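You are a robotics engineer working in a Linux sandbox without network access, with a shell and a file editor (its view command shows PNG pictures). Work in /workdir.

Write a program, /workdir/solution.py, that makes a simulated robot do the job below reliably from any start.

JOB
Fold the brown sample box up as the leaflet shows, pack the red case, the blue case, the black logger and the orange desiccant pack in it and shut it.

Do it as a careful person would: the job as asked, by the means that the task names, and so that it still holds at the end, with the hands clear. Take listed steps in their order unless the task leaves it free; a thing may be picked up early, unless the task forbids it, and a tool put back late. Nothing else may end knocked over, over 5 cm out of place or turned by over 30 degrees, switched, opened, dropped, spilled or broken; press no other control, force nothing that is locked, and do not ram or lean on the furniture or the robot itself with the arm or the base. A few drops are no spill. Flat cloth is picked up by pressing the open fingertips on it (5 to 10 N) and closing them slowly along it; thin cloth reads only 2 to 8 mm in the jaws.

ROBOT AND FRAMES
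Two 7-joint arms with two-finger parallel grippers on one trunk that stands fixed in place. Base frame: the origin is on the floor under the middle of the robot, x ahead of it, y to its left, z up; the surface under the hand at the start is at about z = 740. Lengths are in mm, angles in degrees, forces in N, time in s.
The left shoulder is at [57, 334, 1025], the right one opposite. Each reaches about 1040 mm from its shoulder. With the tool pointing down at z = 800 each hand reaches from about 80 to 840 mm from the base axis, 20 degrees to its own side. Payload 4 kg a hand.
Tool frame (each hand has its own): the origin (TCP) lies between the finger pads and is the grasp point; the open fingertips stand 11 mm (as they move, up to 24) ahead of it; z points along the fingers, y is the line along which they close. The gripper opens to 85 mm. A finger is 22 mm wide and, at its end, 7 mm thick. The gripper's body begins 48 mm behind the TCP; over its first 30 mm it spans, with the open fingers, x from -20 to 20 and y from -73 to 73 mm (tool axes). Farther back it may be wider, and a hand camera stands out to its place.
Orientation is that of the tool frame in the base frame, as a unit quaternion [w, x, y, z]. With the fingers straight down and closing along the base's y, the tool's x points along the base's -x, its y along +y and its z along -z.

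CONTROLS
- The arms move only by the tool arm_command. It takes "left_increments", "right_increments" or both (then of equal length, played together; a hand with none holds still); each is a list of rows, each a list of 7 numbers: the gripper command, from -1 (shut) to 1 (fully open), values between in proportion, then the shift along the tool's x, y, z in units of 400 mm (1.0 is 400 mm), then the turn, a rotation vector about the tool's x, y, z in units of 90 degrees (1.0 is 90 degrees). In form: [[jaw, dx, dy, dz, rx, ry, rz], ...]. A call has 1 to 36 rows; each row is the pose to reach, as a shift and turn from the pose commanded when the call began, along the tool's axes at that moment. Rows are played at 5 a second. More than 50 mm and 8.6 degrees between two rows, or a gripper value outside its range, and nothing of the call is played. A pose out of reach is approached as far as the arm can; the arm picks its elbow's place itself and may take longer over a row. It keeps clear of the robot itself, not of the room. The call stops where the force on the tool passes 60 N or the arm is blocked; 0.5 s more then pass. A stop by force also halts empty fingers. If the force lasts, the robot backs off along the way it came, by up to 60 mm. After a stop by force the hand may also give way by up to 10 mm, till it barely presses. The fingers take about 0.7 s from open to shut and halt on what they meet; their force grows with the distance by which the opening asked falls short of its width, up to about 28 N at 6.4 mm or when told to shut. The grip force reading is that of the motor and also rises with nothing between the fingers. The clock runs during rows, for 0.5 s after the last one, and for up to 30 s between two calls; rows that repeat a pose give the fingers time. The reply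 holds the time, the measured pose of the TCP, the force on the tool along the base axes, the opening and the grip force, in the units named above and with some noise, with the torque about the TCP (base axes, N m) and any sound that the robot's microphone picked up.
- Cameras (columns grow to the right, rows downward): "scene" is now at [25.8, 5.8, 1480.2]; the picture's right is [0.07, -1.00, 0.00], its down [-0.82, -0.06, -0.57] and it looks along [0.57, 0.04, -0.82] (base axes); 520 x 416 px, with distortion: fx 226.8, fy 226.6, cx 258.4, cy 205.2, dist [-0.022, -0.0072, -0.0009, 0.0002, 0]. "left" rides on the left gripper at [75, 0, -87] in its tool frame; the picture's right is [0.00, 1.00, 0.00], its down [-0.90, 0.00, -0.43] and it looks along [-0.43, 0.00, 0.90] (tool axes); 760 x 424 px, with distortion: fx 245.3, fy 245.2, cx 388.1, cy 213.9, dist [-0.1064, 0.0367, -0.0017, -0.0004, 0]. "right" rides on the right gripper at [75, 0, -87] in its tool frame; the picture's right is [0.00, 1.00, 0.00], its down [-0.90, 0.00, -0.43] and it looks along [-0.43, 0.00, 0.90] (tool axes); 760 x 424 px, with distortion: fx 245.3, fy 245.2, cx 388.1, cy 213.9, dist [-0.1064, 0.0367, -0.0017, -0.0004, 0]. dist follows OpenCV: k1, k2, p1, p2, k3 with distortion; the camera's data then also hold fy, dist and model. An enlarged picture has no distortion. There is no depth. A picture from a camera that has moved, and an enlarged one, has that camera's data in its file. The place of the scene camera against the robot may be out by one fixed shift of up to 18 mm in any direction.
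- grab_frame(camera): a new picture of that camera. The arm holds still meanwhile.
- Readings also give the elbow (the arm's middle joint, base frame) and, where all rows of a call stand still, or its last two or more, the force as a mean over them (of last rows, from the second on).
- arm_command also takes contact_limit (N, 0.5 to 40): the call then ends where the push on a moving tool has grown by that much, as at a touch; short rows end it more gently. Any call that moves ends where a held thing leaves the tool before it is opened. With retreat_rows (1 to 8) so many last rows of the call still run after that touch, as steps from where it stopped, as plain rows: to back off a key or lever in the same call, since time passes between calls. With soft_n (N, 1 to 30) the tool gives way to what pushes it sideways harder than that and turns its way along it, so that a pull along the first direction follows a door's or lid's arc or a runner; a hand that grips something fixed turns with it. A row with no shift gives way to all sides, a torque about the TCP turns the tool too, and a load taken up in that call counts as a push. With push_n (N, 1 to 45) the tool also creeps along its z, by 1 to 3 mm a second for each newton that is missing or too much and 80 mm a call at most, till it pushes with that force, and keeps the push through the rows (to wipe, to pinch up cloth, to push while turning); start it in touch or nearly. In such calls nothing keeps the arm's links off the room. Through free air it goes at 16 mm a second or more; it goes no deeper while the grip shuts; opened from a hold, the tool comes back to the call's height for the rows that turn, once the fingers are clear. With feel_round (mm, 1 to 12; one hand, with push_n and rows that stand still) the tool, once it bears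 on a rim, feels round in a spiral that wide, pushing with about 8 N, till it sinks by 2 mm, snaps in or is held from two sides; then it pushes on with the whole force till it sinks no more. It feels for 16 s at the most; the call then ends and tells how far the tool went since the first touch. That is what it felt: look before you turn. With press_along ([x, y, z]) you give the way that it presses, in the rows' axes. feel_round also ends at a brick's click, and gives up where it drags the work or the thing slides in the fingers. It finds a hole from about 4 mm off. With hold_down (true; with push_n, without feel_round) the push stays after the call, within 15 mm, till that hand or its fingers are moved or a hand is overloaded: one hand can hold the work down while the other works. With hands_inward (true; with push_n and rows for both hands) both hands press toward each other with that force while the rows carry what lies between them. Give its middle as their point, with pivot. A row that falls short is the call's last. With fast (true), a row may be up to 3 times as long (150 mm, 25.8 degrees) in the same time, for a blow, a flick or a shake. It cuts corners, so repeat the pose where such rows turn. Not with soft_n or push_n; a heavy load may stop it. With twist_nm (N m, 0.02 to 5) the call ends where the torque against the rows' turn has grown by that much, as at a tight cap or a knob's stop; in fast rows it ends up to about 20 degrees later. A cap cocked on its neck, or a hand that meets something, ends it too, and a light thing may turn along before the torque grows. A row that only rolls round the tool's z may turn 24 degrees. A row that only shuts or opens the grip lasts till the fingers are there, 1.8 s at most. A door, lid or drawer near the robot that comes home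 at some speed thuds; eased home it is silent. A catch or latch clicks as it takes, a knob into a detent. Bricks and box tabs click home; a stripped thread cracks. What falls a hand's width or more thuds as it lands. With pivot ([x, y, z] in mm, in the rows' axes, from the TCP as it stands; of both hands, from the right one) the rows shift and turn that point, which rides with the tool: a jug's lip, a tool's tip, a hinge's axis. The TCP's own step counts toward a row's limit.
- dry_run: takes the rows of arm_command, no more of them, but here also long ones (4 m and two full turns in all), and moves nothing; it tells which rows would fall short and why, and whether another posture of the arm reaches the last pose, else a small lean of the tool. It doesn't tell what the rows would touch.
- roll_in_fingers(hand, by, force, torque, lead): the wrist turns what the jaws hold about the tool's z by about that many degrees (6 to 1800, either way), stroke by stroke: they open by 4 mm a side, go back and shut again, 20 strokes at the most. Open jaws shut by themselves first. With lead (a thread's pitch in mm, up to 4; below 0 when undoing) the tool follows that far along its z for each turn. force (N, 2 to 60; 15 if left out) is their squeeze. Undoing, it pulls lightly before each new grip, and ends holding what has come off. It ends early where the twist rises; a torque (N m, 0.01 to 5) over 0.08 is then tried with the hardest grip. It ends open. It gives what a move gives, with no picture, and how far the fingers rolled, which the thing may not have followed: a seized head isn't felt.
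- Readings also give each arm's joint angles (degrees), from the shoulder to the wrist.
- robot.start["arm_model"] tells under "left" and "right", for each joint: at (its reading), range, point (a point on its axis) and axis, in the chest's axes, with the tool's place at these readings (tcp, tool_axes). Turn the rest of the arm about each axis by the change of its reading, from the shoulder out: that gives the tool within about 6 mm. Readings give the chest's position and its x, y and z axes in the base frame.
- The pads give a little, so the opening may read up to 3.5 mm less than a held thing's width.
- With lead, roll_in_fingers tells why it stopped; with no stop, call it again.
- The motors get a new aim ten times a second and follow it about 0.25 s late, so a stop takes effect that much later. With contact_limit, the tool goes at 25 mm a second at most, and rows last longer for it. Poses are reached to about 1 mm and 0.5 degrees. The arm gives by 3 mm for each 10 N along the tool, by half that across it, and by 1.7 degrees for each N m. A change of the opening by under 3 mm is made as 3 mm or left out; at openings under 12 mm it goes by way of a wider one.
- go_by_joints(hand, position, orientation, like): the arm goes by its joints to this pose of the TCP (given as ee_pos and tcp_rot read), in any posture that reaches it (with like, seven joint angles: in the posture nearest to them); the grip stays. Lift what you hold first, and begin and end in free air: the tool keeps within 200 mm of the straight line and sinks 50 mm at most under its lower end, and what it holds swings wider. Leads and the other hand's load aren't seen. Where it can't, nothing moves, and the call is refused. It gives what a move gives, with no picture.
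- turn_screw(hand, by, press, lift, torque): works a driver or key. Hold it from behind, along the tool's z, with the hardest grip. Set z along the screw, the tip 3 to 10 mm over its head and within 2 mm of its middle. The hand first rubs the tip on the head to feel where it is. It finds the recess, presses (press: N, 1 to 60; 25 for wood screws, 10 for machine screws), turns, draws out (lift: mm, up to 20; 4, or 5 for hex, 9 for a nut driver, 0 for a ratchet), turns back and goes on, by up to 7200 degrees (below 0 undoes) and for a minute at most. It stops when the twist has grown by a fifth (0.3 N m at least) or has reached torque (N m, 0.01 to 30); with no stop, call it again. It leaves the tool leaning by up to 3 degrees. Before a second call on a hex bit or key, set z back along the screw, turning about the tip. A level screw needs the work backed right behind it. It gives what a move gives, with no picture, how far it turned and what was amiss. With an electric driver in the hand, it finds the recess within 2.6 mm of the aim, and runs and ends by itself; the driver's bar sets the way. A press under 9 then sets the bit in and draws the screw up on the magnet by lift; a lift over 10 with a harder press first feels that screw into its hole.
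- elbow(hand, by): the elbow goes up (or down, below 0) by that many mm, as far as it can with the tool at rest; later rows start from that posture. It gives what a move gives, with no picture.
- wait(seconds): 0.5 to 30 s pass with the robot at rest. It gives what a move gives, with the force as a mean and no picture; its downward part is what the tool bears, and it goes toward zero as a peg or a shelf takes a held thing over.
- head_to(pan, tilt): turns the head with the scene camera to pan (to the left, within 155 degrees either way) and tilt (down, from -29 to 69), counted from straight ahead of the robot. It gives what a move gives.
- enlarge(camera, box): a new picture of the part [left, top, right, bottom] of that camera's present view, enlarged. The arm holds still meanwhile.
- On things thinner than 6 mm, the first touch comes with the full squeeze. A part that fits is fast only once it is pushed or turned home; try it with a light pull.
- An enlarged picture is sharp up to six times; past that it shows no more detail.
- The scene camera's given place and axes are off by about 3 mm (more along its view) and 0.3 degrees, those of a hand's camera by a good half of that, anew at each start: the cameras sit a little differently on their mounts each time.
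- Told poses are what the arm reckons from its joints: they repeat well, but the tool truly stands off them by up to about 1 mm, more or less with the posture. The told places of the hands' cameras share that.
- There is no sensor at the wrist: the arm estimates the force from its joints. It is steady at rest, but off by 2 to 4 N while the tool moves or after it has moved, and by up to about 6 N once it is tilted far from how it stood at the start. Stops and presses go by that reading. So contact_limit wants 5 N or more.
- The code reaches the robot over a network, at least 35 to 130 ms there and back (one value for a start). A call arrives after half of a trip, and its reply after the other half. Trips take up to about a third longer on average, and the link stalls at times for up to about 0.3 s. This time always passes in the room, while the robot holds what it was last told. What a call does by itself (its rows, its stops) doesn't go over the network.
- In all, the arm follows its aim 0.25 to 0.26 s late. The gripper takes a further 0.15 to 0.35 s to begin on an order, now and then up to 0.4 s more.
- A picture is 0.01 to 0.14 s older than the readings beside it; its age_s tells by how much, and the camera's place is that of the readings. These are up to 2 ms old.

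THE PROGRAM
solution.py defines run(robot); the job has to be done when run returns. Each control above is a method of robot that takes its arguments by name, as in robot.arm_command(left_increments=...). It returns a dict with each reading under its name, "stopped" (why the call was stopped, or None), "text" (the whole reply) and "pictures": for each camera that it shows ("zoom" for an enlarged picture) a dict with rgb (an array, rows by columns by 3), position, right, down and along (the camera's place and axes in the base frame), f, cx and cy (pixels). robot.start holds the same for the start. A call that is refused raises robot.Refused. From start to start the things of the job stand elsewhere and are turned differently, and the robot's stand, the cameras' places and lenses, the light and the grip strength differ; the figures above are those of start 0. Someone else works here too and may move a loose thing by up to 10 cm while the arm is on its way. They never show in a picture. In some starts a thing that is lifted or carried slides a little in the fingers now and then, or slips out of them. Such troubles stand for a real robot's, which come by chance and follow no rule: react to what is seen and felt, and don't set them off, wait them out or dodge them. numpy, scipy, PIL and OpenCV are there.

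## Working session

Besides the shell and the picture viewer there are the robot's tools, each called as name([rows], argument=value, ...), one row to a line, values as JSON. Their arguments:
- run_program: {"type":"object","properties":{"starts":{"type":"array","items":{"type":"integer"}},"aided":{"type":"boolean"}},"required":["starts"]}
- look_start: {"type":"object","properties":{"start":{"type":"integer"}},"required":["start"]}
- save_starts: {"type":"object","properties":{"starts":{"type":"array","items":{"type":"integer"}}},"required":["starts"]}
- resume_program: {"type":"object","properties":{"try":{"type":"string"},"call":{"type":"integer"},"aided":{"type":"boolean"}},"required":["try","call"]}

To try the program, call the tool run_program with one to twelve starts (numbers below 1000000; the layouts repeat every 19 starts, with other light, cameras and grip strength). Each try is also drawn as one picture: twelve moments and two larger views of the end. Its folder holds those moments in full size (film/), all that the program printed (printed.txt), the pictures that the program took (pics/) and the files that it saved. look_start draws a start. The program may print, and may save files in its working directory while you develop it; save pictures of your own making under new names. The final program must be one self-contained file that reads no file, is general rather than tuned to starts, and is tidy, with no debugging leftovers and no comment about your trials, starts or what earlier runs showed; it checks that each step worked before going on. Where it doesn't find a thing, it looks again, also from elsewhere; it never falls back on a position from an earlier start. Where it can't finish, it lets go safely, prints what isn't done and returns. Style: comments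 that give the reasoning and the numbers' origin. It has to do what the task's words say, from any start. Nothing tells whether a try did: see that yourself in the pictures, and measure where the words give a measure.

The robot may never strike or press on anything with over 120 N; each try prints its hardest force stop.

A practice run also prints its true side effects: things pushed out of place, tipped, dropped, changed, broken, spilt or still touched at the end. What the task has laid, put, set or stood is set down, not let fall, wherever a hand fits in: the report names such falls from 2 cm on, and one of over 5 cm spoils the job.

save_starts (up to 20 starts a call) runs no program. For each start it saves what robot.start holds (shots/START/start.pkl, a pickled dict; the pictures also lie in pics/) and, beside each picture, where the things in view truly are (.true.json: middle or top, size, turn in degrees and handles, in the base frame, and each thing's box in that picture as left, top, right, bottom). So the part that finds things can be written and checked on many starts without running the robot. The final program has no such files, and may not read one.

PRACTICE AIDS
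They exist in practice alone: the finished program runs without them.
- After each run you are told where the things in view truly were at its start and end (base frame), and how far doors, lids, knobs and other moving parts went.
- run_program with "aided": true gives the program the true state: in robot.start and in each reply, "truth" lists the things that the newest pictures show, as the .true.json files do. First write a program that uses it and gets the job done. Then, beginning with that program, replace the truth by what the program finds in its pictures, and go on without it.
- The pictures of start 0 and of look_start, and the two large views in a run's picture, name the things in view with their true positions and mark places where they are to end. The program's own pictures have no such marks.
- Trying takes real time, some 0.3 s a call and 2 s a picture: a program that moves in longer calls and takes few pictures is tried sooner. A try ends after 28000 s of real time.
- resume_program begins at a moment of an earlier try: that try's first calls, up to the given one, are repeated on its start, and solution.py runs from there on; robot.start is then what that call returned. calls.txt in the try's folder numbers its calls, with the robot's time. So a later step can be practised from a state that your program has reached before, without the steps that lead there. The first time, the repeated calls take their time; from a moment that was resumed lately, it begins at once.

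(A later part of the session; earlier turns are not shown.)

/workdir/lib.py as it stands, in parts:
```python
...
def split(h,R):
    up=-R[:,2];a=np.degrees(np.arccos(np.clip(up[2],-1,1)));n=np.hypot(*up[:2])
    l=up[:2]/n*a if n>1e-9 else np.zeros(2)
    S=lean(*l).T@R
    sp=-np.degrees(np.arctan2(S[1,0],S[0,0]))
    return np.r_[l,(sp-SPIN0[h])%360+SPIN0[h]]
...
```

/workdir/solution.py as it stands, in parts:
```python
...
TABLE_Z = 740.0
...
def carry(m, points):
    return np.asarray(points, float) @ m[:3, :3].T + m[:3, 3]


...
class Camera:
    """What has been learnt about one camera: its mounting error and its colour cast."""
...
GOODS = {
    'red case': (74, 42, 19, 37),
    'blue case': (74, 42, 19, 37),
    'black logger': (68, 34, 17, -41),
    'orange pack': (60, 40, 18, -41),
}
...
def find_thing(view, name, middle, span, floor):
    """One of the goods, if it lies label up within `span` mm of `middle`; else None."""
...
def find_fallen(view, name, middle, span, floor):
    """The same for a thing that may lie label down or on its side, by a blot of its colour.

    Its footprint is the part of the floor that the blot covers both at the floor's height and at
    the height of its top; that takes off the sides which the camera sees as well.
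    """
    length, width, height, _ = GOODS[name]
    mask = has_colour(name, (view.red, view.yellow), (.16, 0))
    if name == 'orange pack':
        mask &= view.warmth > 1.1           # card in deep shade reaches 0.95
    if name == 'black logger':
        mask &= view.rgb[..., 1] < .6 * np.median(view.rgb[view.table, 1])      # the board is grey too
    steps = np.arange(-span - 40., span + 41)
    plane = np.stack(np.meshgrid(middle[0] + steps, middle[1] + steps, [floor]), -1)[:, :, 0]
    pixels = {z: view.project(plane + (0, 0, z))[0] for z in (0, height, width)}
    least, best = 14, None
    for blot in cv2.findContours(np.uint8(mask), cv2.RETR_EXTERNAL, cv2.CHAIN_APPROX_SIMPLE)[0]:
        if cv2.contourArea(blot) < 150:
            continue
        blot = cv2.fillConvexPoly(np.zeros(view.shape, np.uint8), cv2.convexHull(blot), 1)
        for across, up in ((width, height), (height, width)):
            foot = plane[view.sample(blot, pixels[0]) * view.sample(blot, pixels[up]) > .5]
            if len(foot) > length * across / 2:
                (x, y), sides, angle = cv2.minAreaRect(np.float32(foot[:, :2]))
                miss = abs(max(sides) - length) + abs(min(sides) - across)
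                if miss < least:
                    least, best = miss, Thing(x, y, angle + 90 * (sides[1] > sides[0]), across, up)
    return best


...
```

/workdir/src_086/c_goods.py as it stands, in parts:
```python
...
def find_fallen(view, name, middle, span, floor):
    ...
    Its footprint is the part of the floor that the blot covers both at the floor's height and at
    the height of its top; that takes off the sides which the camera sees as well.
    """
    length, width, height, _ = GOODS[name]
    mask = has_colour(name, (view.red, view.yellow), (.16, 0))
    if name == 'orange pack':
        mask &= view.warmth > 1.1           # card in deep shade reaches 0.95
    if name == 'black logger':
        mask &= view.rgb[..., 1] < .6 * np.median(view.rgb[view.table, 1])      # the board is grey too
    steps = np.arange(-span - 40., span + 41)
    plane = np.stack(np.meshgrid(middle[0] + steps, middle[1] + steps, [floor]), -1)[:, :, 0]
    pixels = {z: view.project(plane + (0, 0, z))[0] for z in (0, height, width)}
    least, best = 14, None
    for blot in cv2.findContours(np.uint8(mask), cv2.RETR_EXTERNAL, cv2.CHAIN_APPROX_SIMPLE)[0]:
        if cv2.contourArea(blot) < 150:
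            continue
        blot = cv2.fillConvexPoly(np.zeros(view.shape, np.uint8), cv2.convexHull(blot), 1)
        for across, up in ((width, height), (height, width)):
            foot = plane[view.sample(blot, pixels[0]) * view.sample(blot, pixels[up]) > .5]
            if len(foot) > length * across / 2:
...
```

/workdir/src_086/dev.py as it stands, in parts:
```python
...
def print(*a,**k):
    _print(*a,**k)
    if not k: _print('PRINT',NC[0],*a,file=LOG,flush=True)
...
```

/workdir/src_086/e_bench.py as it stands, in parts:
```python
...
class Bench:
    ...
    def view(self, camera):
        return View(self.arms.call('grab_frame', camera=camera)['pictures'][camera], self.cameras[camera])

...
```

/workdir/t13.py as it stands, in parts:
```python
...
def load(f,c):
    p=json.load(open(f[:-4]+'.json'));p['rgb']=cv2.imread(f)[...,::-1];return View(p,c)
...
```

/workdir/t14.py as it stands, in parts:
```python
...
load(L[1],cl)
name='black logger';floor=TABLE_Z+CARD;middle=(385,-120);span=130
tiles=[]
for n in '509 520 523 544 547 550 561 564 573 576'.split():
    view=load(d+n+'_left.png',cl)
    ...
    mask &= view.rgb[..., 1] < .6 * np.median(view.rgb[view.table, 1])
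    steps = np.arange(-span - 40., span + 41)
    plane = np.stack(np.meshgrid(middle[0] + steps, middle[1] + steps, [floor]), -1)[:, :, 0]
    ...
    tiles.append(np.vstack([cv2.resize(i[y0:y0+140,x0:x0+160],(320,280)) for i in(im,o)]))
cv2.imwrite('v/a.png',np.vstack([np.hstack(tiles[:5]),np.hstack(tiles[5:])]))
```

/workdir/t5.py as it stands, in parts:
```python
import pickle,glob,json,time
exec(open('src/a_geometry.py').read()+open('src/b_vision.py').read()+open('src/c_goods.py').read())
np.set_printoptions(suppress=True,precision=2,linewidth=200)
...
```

View /workdir/v/a.png

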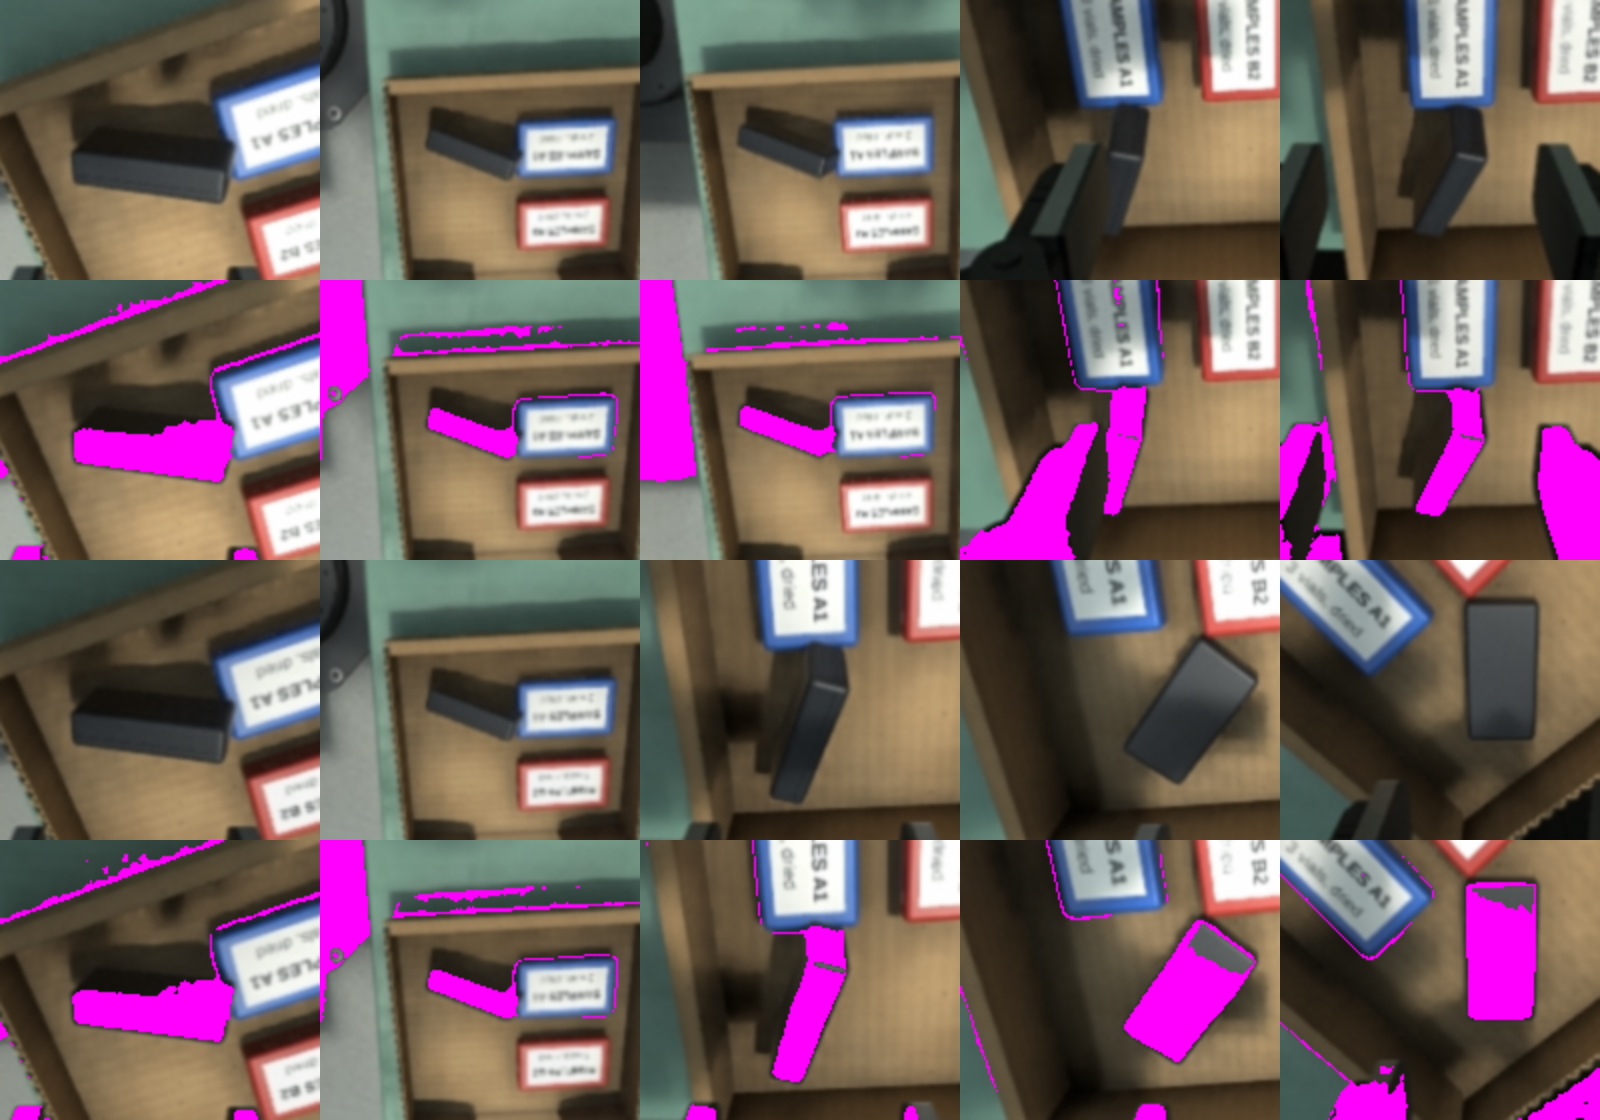

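```bash
cd /workdir; python3 - <<'E'
s=open('src/c_goods.py').read()
old="""      # the board is grey too
"""
new="""      # the board is grey too
        # So is the thin line in which a blue rim blurs into the card.
        mask = cv2.morphologyEx(np.uint8(mask), cv2.MORPH_OPEN, np.ones((3, 3), np.uint8))
"""
assert s.count(old)==1
open('src/c_goods.py','w').write(s.replace(old,new))
t=open('t14.py').read()
t=t.replace("    steps = np.arange(-span","    mask=cv2.morphologyEx(np.uint8(mask), cv2.MORPH_OPEN, np.ones((3, 3), np.uint8))>0\n    steps = np.arange(-span")
t=t.replace("573 576'","573 576 584 602 605 661 664 667'").replace("np.hstack(tiles[:5]),np.hstack(tiles[5:])","np.hstack(tiles[:8]),np.hstack(tiles[8:])")
open('t14.py','w').write(t)
E
python3 t14.py
```

```text
509 Thing(x=377.0384521484375, y=-128.3076934814453, yaw=168.69007110595703, width=17, height=34)
     34 1406 [ 377.2  -128.4    26.56   73.36   71.57   12.8 ]
     17 837 [ 377.04 -128.31   19.02   68.05   78.69    2.08]
520 Thing(x=377.28759765625, y=-124.31416320800781, yaw=165.37911987304688, width=17, height=34)
     34 1227 [ 377.81 -126.32   20.66   71.14   75.38   16.48]
     17 933 [ 377.29 -124.31   17.04   67.27   75.38    0.77]
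523 Thing(x=377.5000305175781, y=-124.50003051757812, yaw=165.96376037597656, width=17, height=34)
     34 1246 [ 375.56 -125.76   21.59   70.82   75.96   15.23]
     17 949 [ 377.5  -124.5    18.19   66.7    75.96    2.49]
544 Thing(x=377.5426330566406, y=-123.68762969970703, yaw=172.23483276367188, width=17, height=34)
     34 1051 [ 370.07 -121.01   17.54   72.83   81.87   21.3 ]
     17 717 [ 377.54 -123.69   14.55   57.2    82.23   13.25]
     34 400 [ 510.  -128.5   77.     6.    90.    37. ]
     17 297 [ 510.5 -131.5   71.     5.    90.    15. ]
547 Thing(x=376.5749206542969, y=-125.75541687011719, yaw=167.73522186279297, width=17, height=34)
     34 1361 [ 368.94 -126.4    22.73   74.39   77.74   17.66]
     17 844 [ 376.57 -125.76   18.23   59.74   77.74    9.49]
     17 192 [ 509.64 -115.49    2.66   83.14    2.73   29.48]
550 Thing(x=377.6000061035156, y=-124.69999694824219, yaw=161.56504821777344, width=17, height=34)
     34 1411 [ 377.53 -126.41   26.37   73.72   68.2    13.35]
     17 834 [ 377.6  -124.7    19.29   66.72   71.57    3.57]
561 Thing(x=377.1414489746094, y=-124.67315673828125, yaw=167.90524291992188, width=17, height=34)
     34 1277 [ 377.85 -126.72   22.98   71.1    77.91   14.12]
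     17 991 [ 377.14 -124.67   19.28   67.75   77.91    2.53]
564 Thing(x=380.0882568359375, y=-124.14707946777344, yaw=165.96376037597656, width=17, height=34)
     34 1387 [ 375.47 -124.12   21.83   74.7    75.96   18.87]
     17 1095 [ 380.09 -124.15   19.65   65.73   75.96    4.92]
573 Thing(x=379.3575439453125, y=-152.91383361816406, yaw=141.70983505249023, width=34, height=17)
     34 1846 [ 379.36 -152.91   33.54   60.02   51.71    8.43]
     17 1466 [ 383.44 -154.02   31.24   51.05   49.18   31.18]
576 Thing(x=379.4327087402344, y=-154.44309997558594, yaw=139.76364517211914, width=34, height=17)
     34 1770 [ 379.43 -154.44   32.77   61.01   49.76    8.22]
     17 1397 [ 382.44 -156.98   30.48   52.84   49.64   28.64]
584 Thing(x=376.96234130859375, y=-185.51712036132812, yaw=141.0090103149414, width=34, height=17)
     34 1779 [ 376.96 -185.52   32.9    59.51   51.01    9.58]
     17 1387 [ 379.97 -188.2    30.18   51.01   50.71   30.17]
602 Thing(x=377.31976318359375, y=-184.97715759277344, yaw=4.085616588592529, width=34, height=17)
     34 1794 [ 377.32 -184.98   64.19   29.35    4.09    8.45]
     17 1317 [ 380.66 -187.44   57.78   24.27    3.69   17.49]
605 None
661 None
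664 None
     34 1307 [ 370.85 -184.96   49.41   32.88    1.91   19.71]
     17 992 [ 374.86 -184.5    41.32   30.02    1.97   39.7 ]
667 None
```

```bash
cd /workdir; sed -e 's/^    mask=cv2.morph.*$//' -e "s/'509 520 523 544 547 550 561 564 573 576 584 602 605 661 664 667'/'584 602 640 657 661 664'/" -e "s/tiles\[:8\]/tiles[:3]/; s/tiles\[8:\]/tiles[3:]/; s/middle=(385,-120)/middle=(377,-185)/" t14.py > t15.py; python3 t15.py
```

```text
584 Thing(x=376.96234130859375, y=-185.51712036132812, yaw=141.0090103149414, width=34, height=17)
     34 2004 [ 378.18 -186.51   32.9    62.66   51.01    6.44]
     17 1600 [ 381.28 -189.27   30.18   54.39   50.71   26.8 ]
     34 3257 [ 455.42 -126.12   76.17   43.85    2.44   18.02]
     17 2296 [ 453.52 -131.4    70.38   33.45    2.29   18.84]
602 Thing(x=377.31976318359375, y=-184.97715759277344, yaw=4.085616588592529, width=34, height=17)
     34 1896 [ 377.23 -185.39   64.17   30.11    2.73    7.73]
     17 1419 [ 380.63 -187.76   57.6    25.07    2.73   18.47]
640 Thing(x=376.6112365722656, y=-184.113037109375, yaw=3.945185899734497, width=34, height=17)
     34 1771 [ 376.61 -184.11   56.31   32.3     3.95   13.38]
     17 1223 [ 383.6  -184.06   42.31   30.      3.81   38.69]
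657 Thing(x=375.81689453125, y=-184.20462036132812, yaw=3.1798300743103027, width=34, height=17)
     34 1822 [ 375.82 -184.2    58.08   33.12    3.18   10.81]
     17 1267 [ 382.83 -183.1    43.92   30.24    3.37   37.32]
661 None
664 None
     34 1997 [ 377.38 -184.41   62.36   32.82    2.73    6.82]
     17 1607 [ 381.45 -184.48   54.48   30.43    1.97   26.95]
```

View /workdir/v/a.png

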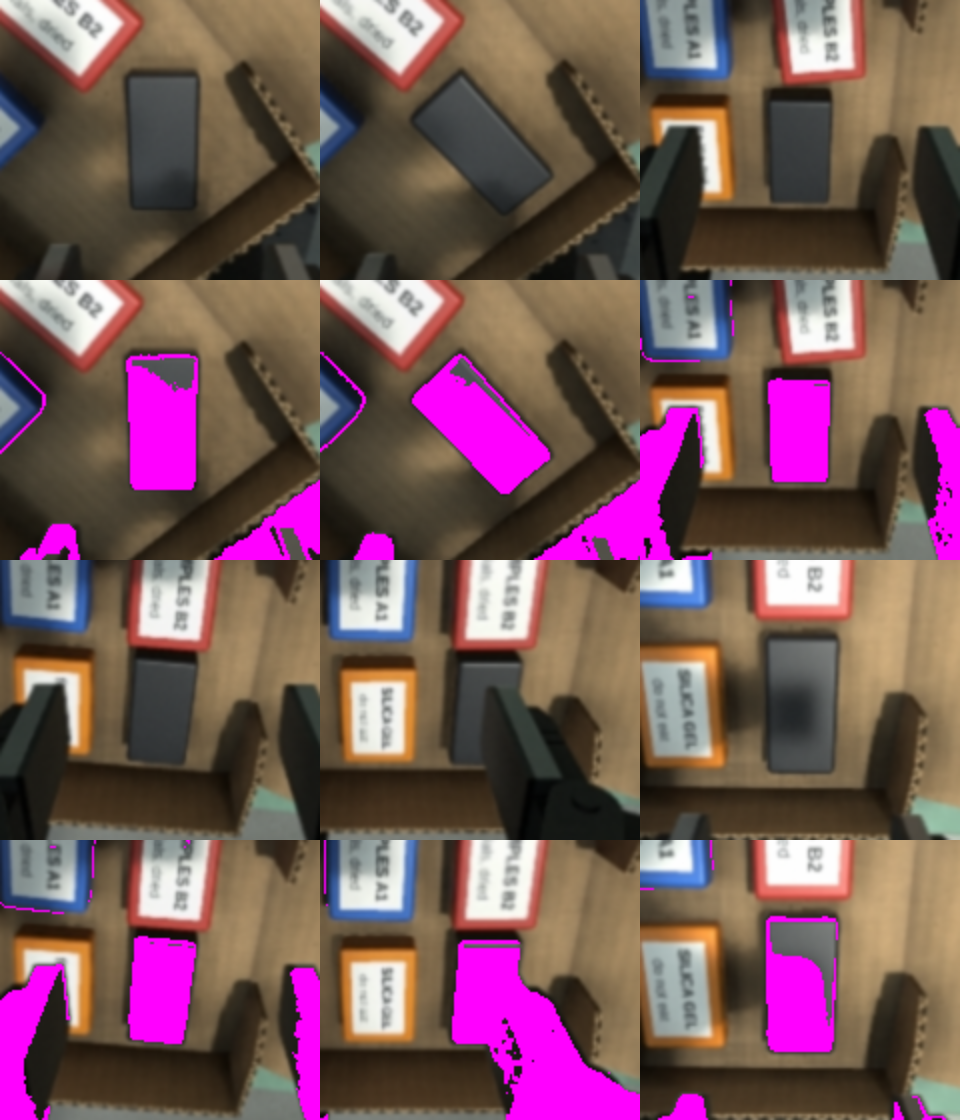

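```bash
cd /workdir; cp src_086/c_goods.py src/c_goods.py; python3 - <<'E'
s=open('src/c_goods.py').read()
old="""      # the board is grey too
"""
new="""      # the board is grey too
    # A blue rim blurs into the card as a thin grey line that joins a neighbour's blot; but glare
    # may leave no more than a thin line of the thing itself.  So blots are tried with and without.
    masks = np.uint8(mask), cv2.morphologyEx(np.uint8(mask), cv2.MORPH_OPEN, np.ones((3, 3), np.uint8))
    blots = [blot for m in masks for blot in cv2.findContours(m, cv2.RETR_EXTERNAL, cv2.CHAIN_APPROX_SIMPLE)[0]]
"""
assert s.count(old)==1
s=s.replace(old,new)
old="    for blot in cv2.findContours(np.uint8(mask), cv2.RETR_EXTERNAL, cv2.CHAIN_APPROX_SIMPLE)[0]:\n"
assert s.count(old)==1
s=s.replace(old,"    for blot in blots:\n")
open('src/c_goods.py','w').write(s)
E
awk '{ if (length($0)>m) m=length($0) } END {print m}' solution.py src/c_goods.py
cat > t16.py <<'E'
from t13 import *
from multiprocessing import Pool
O={}
exec(''.join(open(f).read() for f in sorted(glob.glob('src_086/[a-c]_*.py'))),O)
def one(d):
    cv2.setNumThreads(1)
    cl=Camera(1,1);L=sorted(glob.glob(d+'/pics/*_left.png'));load(L[1],cl);out=[];n=0
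    for f in L:
        v=load(f,cl)
        if v.told[2,2]>-.88 or v.told[2,3]<TABLE_Z+200: continue
        tcp=carry(v.told,(0,0,0))[:2]+v.told[:2,1]*50
        if int(f.split('/')[-1][:3])<380: continue
        for name in GOODS:
            n+=1
            a=O['find_fallen'](v,name,tcp,130,743);b=find_fallen(v,name,tcp,130,743)
            same=(a is None and b is None) or (a and b and np.hypot(a.x-b.x,a.y-b.y)<4 and a.width==b.width)
            if not same:
                t=find_thing(v,name,tcp,150,743)
                out.append(f"{f[-22:]} {name} old {a and np.array(a)} new {b and np.array(b)} label {t and np.array(t)}")
    return n,out
with Pool(4) as p:
    R=p.map(one,sorted(glob.glob('runs/086_start*')))
print(sum(r[0] for r in R))
for _,o in R: print(*o,sep='\n')
E
time python3 t16.py | grep -v '^$'
```

```text
112
684
1921/pics/505_left.png black logger old [ 387.76 -162.6     1.27   34.     17.  ] new [431.23 -49.06 101.31  34.    17.  ] label [ 387.35 -164.14    1.     34.     17.  ]
1925/pics/527_left.png black logger old None new [ 471.32 -115.78   93.37   17.     34.  ] label None
1928/pics/509_left.png black logger old None new [ 376.9  -128.05  167.91   17.     34.  ] label None
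1928/pics/520_left.png black logger old None new [ 377.15 -124.29  165.96   17.     34.  ] label None
1928/pics/523_left.png black logger old None new [ 377.48 -124.22  165.96   17.     34.  ] label None
1928/pics/550_left.png black logger old None new [ 377.29 -128.16  168.69   17.     34.  ] label None
1928/pics/561_left.png black logger old [ 378.64 -123.51  180.     34.     17.  ] new [ 377.23 -124.54  168.44   17.     34.  ] label None
1928/pics/564_left.png black logger old [ 375.77 -122.49  177.71   34.     17.  ] new [ 380.13 -123.7   165.96   17.     34.  ] label None
real	0m45.346s
user	1m19.617s
sys	0m2.592s
```

```bash
cd /workdir; cp src_086/c_goods.py src/c_goods.py; python3 - <<'E'
s=open('src/c_goods.py').read()
old="""      # the board is grey too
"""
new="""      # the board is grey too
        # So is the line, two pixels wide, in which the blue case's rim blurs into the card.
        mask &= cv2.dilate(np.uint8(view.yellow < -.4), np.ones((5, 5), np.uint8)) == 0
"""
assert s.count(old)==1
s=s.replace(old,new)
open('src/c_goods.py','w').write(s)
E
sed -i "s/glob.glob('runs\/086_start\*')/glob.glob('runs\/086_start*')+glob.glob('runs\/079_start*')+glob.glob('runs\/071_start*')/; s/for name in GOODS:/for name in ['black logger']:/" t16.py; time python3 t16.py | grep -v '^$'; python3 t14.py | grep -v '^  '
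```

```text
497
1905/pics/604_left.png black logger old [429.14 -43.93   0.    34.    17.  ] new None label [427.63 -43.93   0.    34.    17.  ]
1928/pics/509_left.png black logger old None new [ 377.4  -124.82  161.57   17.     34.  ] label None
1928/pics/520_left.png black logger old None new [ 377.23 -123.11  164.05   17.     34.  ] label None
1928/pics/523_left.png black logger old None new [ 376.95 -124.34  165.96   17.     34.  ] label None
1928/pics/530_left.png black logger old [ 382.53 -115.38  167.47   34.     17.  ] new None label None
1928/pics/544_left.png black logger old [ 372.53 -120.55    3.81   34.     17.  ] new [ 376.43 -123.54  172.23   17.     34.  ] label None
1928/pics/547_left.png black logger old [ 369.8  -124.01  180.     34.     17.  ] new [ 375.59 -125.91  167.2    17.     34.  ] label None
1928/pics/550_left.png black logger old None new [ 378.1  -122.24  156.8    17.     34.  ] label None
1928/pics/561_left.png black logger old [ 378.64 -123.51  180.     34.     17.  ] new [ 376.91 -123.68  164.74   17.     34.  ] label None
1928/pics/564_left.png black logger old [ 375.77 -122.49  177.71   34.     17.  ] new [ 379.69 -123.6   164.74   17.     34.  ] label None
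509 Thing(x=377.0294494628906, y=-126.88236236572266, yaw=165.96376037597656, width=17, height=34)
520 Thing(x=377.5500183105469, y=-122.3499984741211, yaw=161.56504821777344, width=17, height=34)
523 Thing(x=376.9627380371094, y=-124.65310668945312, yaw=166.32869720458984, width=17, height=34)
544 Thing(x=376.76165771484375, y=-123.58114624023438, yaw=172.23483276367188, width=17, height=34)
547 Thing(x=375.83367919921875, y=-125.69847869873047, yaw=166.60750579833984, width=17, height=34)
550 Thing(x=377.3000183105469, y=-124.5999984741211, yaw=161.56504821777344, width=17, height=34)
561 Thing(x=377.70001220703125, y=-121.60000610351562, yaw=159.77513122558594, width=17, height=34)
564 Thing(x=379.7738952636719, y=-123.97303771972656, yaw=165.0685806274414, width=17, height=34)
573 Thing(x=380.7517395019531, y=-154.01451110839844, yaw=141.70983505249023, width=34, height=17)
576 Thing(x=380.6624755859375, y=-155.0205078125, yaw=141.8427734375, width=34, height=17)
584 Thing(x=378.1849365234375, y=-186.50686645507812, yaw=141.0090103149414, width=34, height=17)
602 Thing(x=377.2330627441406, y=-185.3936767578125, yaw=2.726310968399048, width=34, height=17)
605 None
661 None
664 Thing(x=377.3767395019531, y=-184.41064453125, yaw=2.726310968399048, width=34, height=17)
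667 None
real	1m16.888s
user	2m18.188s
sys	0m8.264s
```

```bash
cd /workdir; cat src/[a-h]_*.py > solution.py; diff solution.py final_086.py; wc -l solution.py
```

```text
473,474d472
<         # So is the line, two pixels wide, in which the blue case's rim blurs into the card.
<         mask &= cv2.dilate(np.uint8(view.yellow < -.4), np.ones((5, 5), np.uint8)) == 0
1686 solution.py
```

run_program(starts=[1928])

```text
start 1928: the program ran to its end; ended at 947 s after 538 calls; force stops 0; side effects: none; picture: runs/087_start1928/film.png
truly, at the start (base frame, mm): brown sample box middle [458.0, -215.0, 741.0], turned 169.0 degrees; red case middle [601.0, 157.0, 755.0], turned -106.0 degrees; brown sample box inside top [458.0, -217.0, 743.0], turned 169.0 degrees; blue case middle [669.0, 133.0, 755.0], turned -113.0 degrees; black logger middle [737.0, 109.0, 754.0], turned -107.0 degrees; orange desiccant pack middle [805.0, 85.0, 755.0], turned -111.0 degrees; manifold y valve middle [632.0, 379.0, 785.0], turned 90.0 degrees; brown sample box right side middle [345.0, -194.0, 741.0], turned to 0.0 degrees (shut 90.0, open 0.0); goods board middle [703.0, 121.0, 743.0], turned -109.0 degrees; brown sample box front wall middle [478.0, -111.0, 741.0], turned to -0.0 degrees (shut 90.0, open 0.0); brown sample box right front ear middle [365.0, -88.0, 741.0], turned to -0.0 degrees (shut 90.0, open 0.0); brown sample box back wall middle [439.0, -319.0, 741.0], turned to -0.0 degrees (shut 90.0, open 0.0); brown sample box right back ear middle [325.0, -297.0, 741.0], turned to 0.0 degrees (shut 90.0, open 0.0); brown sample box wall top middle [483.0, -84.0, 741.0], turned to -0.0 degrees (shut 90.0, open 0.0); manifold y valve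 middle [732.0, 379.0, 785.0], turned 90.0 degrees; manifold y valve middle [632.0, 451.0, 785.0], turned 90.0 degrees
truly, at the end (base frame, mm): brown sample box middle [411.0, -144.0, 741.0], turned 180.0 degrees; brown sample box wall top middle [411.0, -65.0, 789.0], turned to 92.5 degrees (shut 90.0, open 0.0); brown sample box back wall middle [411.0, -226.0, 766.0], turned to 87.5 degrees (shut 90.0, open 0.0); brown sample box front wall middle [411.0, -62.0, 766.0], turned to 89.4 degrees (shut 90.0, open 0.0); brown sample box right back ear middle [346.0, -222.0, 766.0], turned to 89.4 degrees (shut 90.0, open 0.0); brown sample box inner wall middle [411.0, -69.0, 766.0], turned to 86.6 degrees (shut 90.0, open 0.0); brown sample box lid flap middle [411.0, -73.0, 766.0], turned to 85.8 degrees (shut 90.0, open 0.0); brown sample box right front ear middle [348.0, -65.0, 766.0], turned to 89.6 degrees (shut 90.0, open 0.0); brown sample box lid middle [411.0, -151.0, 788.0], turned to 93.9 degrees (shut 90.0, open 0.0); brown sample box left lid wing middle [496.0, -148.0, 769.0], turned to 95.9 degrees (shut 90.0, open 0.0); brown sample box right lid wing middle [326.0, -148.0, 769.0], turned to 95.6 degrees (shut 90.0, open 0.0); brown sample box left side middle [503.0, -144.0, 766.0], turned to 89.5 degrees (shut 90.0, open 0.0); brown sample box right side middle [319.0, -144.0, 766.0], turned to 89.5 degrees (shut 90.0, open 0.0); goods board middle [703.0, 121.0, 743.0], turned -109.0 degrees; manifold y valve middle [632.0, 379.0, 785.0], turned 90.0 degrees; leaflet middle [779.0, -219.0, 873.0], turned -82.0 degrees
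truly, parts that move: brown sample box right side turns from 90 (shut) to 0 (open) degrees: 0 at the start, 0 to 152 on the way, 89.5 at the end; brown sample box front wall turns from 90 (shut) to 0 (open) degrees: -0 at the start, -0.2 to 90.7 on the way, 89.4 at the end; brown sample box right front ear turns from 90 (shut) to 0 (open) degrees: -0 at the start, -49.3 to 146.1 on the way, 89.6 at the end; brown sample box back wall turns from 90 (shut) to 0 (open) degrees: -0 at the start, -1.4 to 90.5 on the way, 87.5 at the end; brown sample box right back ear turns from 90 (shut) to 0 (open) degrees: 0 at the start, -49.2 to 143.5 on the way, 89.4 at the end; brown sample box wall top turns from 90 (shut) to 0 (open) degrees: -0 at the start, -2 to 95 on the way, 92.5 at the end; brown sample box inner wall turns from 90 (shut) to 0 (open) degrees: 0 at the start, 0 to 125 on the way, 86.6 at the end; brown sample box left side turns from 90 (shut) to 0 (open) degrees: 0 at the start, 0 to 145.9 on the way, 89.5 at the end
The box is folded, packed and shut.
```

```bash
cd /workdir; cat src/[a-h]_*.py | cmp - solution.py && echo built-from-src; cat runs/087_start1928/printed.txt; cat mk.py; cat src/dev.py; sed -n 478,503p runs/086_start1928/calls.txt
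```

```text
built-from-src
The box is folded, packed and shut.
# usage: mk.py [stop] [run-dir first]   builds the development solution.py
import sys,glob,pickle,zlib,base64
src=''.join(open(f).read() for f in sorted(glob.glob('src/[a-h]_*.py')))
src=src.replace('    return np.median(np.abs(r)) < 1 and','    box.quality = len(r), np.median(np.abs(r)), spread\n    return np.median(np.abs(r)) < 1 and')
a=sys.argv[1:];stop=int(a[0]) if a else 99;state='';first=0;call=0
if len(a)>1:
    d=glob.glob(f'runs/{a[1]}*')[0];first=int(a[2]);s=pickle.load(open(d+'/states.pkl','rb'))[first];call=int(a[3]) if len(a)>3 else s['call']
    state=base64.b64encode(zlib.compress(pickle.dumps(s))).decode();print('resume',d[5:],'call',call)
open('solution.py','w').write(src+f'STOP={stop};FIRST={first};RESUME_CALL={call};STATE={state!r};OVER={a[4] if len(a)>4 else {}}\n'+open('src/dev.py').read())
compile(open('solution.py').read(),'s','exec')


import sys,pickle,base64,zlib,time
np.set_printoptions(suppress=True,precision=1,linewidth=250)
LOG=open('log.txt','w');TR={};FRESH=set();NC=[RESUME_CALL];PICS=[];LOOKS=[];JOB=[None]
_print=print
def print(*a,**k):
    _print(*a,**k)
    if not k: _print('PRINT',NC[0],*a,file=LOG,flush=True)
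def log(*a): print(*a,file=LOG,flush=True)
NAMES={'lid flap':'flap','left lid wing':'far wing','right lid wing':'near wing','orange desiccant pack':'orange pack','':'box'}
def tname(n):
    n=n.replace('brown sample box','').strip()
    return NAMES.get(n,n.replace('left','far').replace('right','near'))
def ab(k): return ''.join(w[0] for w in k.split()) if ' ' in k else k
_call=Arms.call
def call(s,control,**k):
    NC[0]+=1
    r=_call(s,control,**k)
    if control in('grab_frame','enlarge'): PICS.append(NC[0])
    if control!='arm_command' and control!='wait': pass
    LAST.clear()
    for t in r.get('truth') or []:
        n=tname(t['name']);o=TR.get(n)
        if o and n in('leaflet','goods board',*GOODS) and (norm(np.subtract(o['centre'],t['centre']))>1.8 or abs(wrap(o['yaw']-t['yaw']))>1.5) and (JOB[0].carried or [0])[0]!=n: log('   MOVED',NC[0],n,o['centre'],o['yaw'],'->',t['centre'],t['yaw'],t['tilt'])
    for t in r.get('truth') or []: TR[tname(t['name'])]=t;FRESH.add(tname(t['name']));LAST.add(tname(t['name']))
    if control in('arm_command','go_by_joints'):
        extra=[l for l in r['text'].split('\n') if not l.startswith(('left_','right_','clock','chest','head pan','left joints','right joints','stops so far'))]
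        if extra: log('   !',NC[0],str(extra)[:260])
    return r
LAST=set();Arms.call=call
def where():
    f=sys._getframe(2);o=[]
    while f and len(o)<2:
        if f.f_code.co_name not in('move','<lambda>','grip','rise'): o.append(f'{f.f_code.co_name}:{f.f_lineno}')
        f=f.f_back
    return '<'.join(o)
_move=Arms.move
def move(s,hand,*a,**k):
    try: return _move(s,hand,*a,**k)
    finally:
        j=JOB[0];e=j.box.frame()[:3,:3].T@(s.pose(hand)[:3,3]-s.aim[hand][:3,3]);o=OTHER[hand]
        log(f"{NC[0]} {where()} {hand[0].upper()}{j.tip_now(hand)} e{e} F{j.force(hand)} w{s.opening(hand):.0f}/{s.opening(o):.0f}"+(f" hF{j.force(o).round()}" if j.holder and j.holder[0]==o else '')+' | '+' '.join(f"{ab(k)}={TR[k]['now']:.0f}" for k in sorted(LAST) if abs(TR[k].get('now',0))>1.5))
Arms.move=move
_play=Arms.play
def play(s,rows,**k):
    r=_play(s,rows,**k)
    if len(rows)>1: log(NC[0],'PLAY',*[f"{h[0].upper()}{s.pose(h)[:3,3]} e{(s.pose(h)-s.aim[h])[:3,3]} F{s.force(h)}" for h in rows],truepose() if 'box' in LAST else '')
    return r
Arms.play=play
def truepose():
    b=TR['box'];yaw=wrap(b['yaw']+180);p=np.array(b['centre'][:2])
    if b['tilt']>2: p=p+np.array([-sin(yaw),cos(yaw)])*81.5*(1-cos(b['tilt']))
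    return np.r_[p,yaw]
def report(j,tag):
    b=j.box;o=f"{NC[0]} {tag} at {np.array([b['x'],b['y'],wrap(b['yaw'])])}"
    if 'box' in FRESH: o+=f" ERR{np.array([b['x'],b['y'],wrap(b['yaw'])])-truepose()}"
    q=getattr(b,'quality',None)
    if q:o+=f" n{q[0]} r{q[1]:.2f}"
    for k in list(PANELS)[1:]:
        t=TR[k]['now'] if k in FRESH else None
        if abs(b[k])>2 or (t and abs(t)>2): o+=f" {ab(k)}={b[k]:.0f}"+('' if t is None else f"/{t:.0f}"+('*' if abs(t-b[k])>6 else ''))
    log(o)
_look=Bench.look
def look(s,*a,**k):
    FRESH.clear();n=len(PICS);before=dict(s.box.values);t0=time.process_time();w=where()
    try: _look(s,*a,**k)
    finally:
        report(s,f'LOOK {w} {time.process_time()-t0:.1f}s')
        LOOKS.append(dict(call=NC[0],where=w,args=a,expected=k,pics=list(range(n,len(PICS))),before=before,after=dict(s.box.values),lid_down=s.box.lid_down,truth={k:TR[k] for k in FRESH},cams={k:(dict(c.values),c.green) for k,c in s.cameras.items()}))
        pickle.dump(LOOKS,open('looks.pkl','wb'))
Bench.look=look
def logged(f):
    def g(view,name,*a):
        r=f(view,name,*a);t=TR.get(name) if name in LAST else None
        log(f"{NC[0]} FIND {f.__name__[5:]} {name} {np.array(r) if r else None}"+(f" true {t['centre']} {t['yaw']} tilt {t['tilt']}" if t else ''));return r
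    return g
find_thing,find_fallen=logged(find_thing),logged(find_fallen)
def state(j):
    d={k:v for k,v in j.__dict__.items() if k not in('arms','box','cameras','overview','seen')}
    if j.room is not None: d['room']=np.uint8(j.room.clip(0,40).round())
    return dict(d=d,box=dict(j.box.values),lid_down=j.box.lid_down,cams={k:(dict(c.values),c.green) for k,c in j.cameras.items()},aim=dict(j.arms.aim),jaws=dict(j.arms.jaws),
      ov=j.overview and {k:getattr(j.overview,k) for k in('focal','centre','told','shape')},call=NC[0])
def run(robot):
    j=JOB[0]=Packer(robot);S={}
    if STATE:
        s=pickle.loads(zlib.decompress(base64.b64decode(STATE)));j.__dict__.update(s['d']);j.room=np.float32(j.room);j.box.values.update(s['box']);j.box.lid_down=s['lid_down']
        for k,(v,g) in s['cams'].items(): j.cameras[k].values.update(v);j.cameras[k].green=g
        j.arms.aim,j.arms.jaws=s['aim'],s['jaws'];j.overview=View.__new__(View);j.overview.__dict__.update(s['ov']);j.overview.camera=j.cameras['scene']
    if STATE and s['call']!=RESUME_CALL:
        j.arms.aim={h:j.arms.pose(h) for h in HANDS};j.arms.jaws={h:j.arms.opening(h) for h in HANDS};j.holder=None;j.box.values.update(OVER);j.recover(list(OVER))
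    try:
        for i,(name,step,*args) in enumerate(steps(j)):
            if i<FIRST or (STOP==50 and i not in(0,1,17)): continue
            S[i]=state(j);pickle.dump(S,open('states.pkl','wb'))
            if i>=STOP: break
            log('=====',i,name,'call',NC[0],'t',j.arms.state.get('clock'));ok=attempt(j,name,step,*args);report(j,'DONE')
            if not ok: raise Failed('gave up')
            if i==0: log('edge',j.table_edge,'places',*[np.array(j.best_place(w)) for w in(FIRST_WORK,TRAY_WORK,LID_WORK)]);cv2.imwrite('room.png',np.uint8(j.room.clip(0,60)*4))
        print('finished',NC[0])
    except Failed as e:
        log('FAILED',e);print('FAILED',i,name,e,NC[0])
if OVER.get('edge'):
    OVER={}
    _bp=Bench.best_place;_aw=Bench.awkwardness;RNG=np.random.default_rng(int(time.time()*1000)%100000);INS={id(FIRST_WORK):(140,RNG.uniform(0,14)),id(LID_WORK):(126.5,RNG.uniform(2,16))}
    def aw(s,work,x,y,yaw=0):
        c=_aw(s,work,x,y,yaw)
        if id(work) in INS and s.table_edge>(190 if work is LID_WORK else 235): c=c+((x-s.table_edge-sum(INS[id(work)]))/2)**2
        return c
    Bench.awkwardness=aw;log('insets',INS.values())
if OVER.get('blind'):
    OVER={}
    def blind(f): return lambda view,*a: None if view.told[2,3]<1020 else f(view,*a)
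    find_thing,find_fallen=blind(find_thing),blind(find_fallen)
478 824.6 s arm_command
479 830.4 s arm_command
480 831.9 s arm_command
481 832.0 s grab_frame
482 838.0 s arm_command
483 839.6 s arm_command
484 841.9 s arm_command
485 842.0 s grab_frame
486 843.2 s arm_command
487 844.5 s arm_command
488 847.2 s arm_command
489 847.2 s enlarge
490 847.3 s grab_frame
491 847.4 s grab_frame
492 849.4 s arm_command
493 853.8 s arm_command
494 853.9 s grab_frame
495 855.6 s arm_command
496 857.0 s arm_command
497 857.0 s grab_frame
498 859.0 s arm_command
499 862.5 s arm_command
500 862.6 s grab_frame
501 866.5 s arm_command
502 866.5 s enlarge
503 866.8 s enlarge
```

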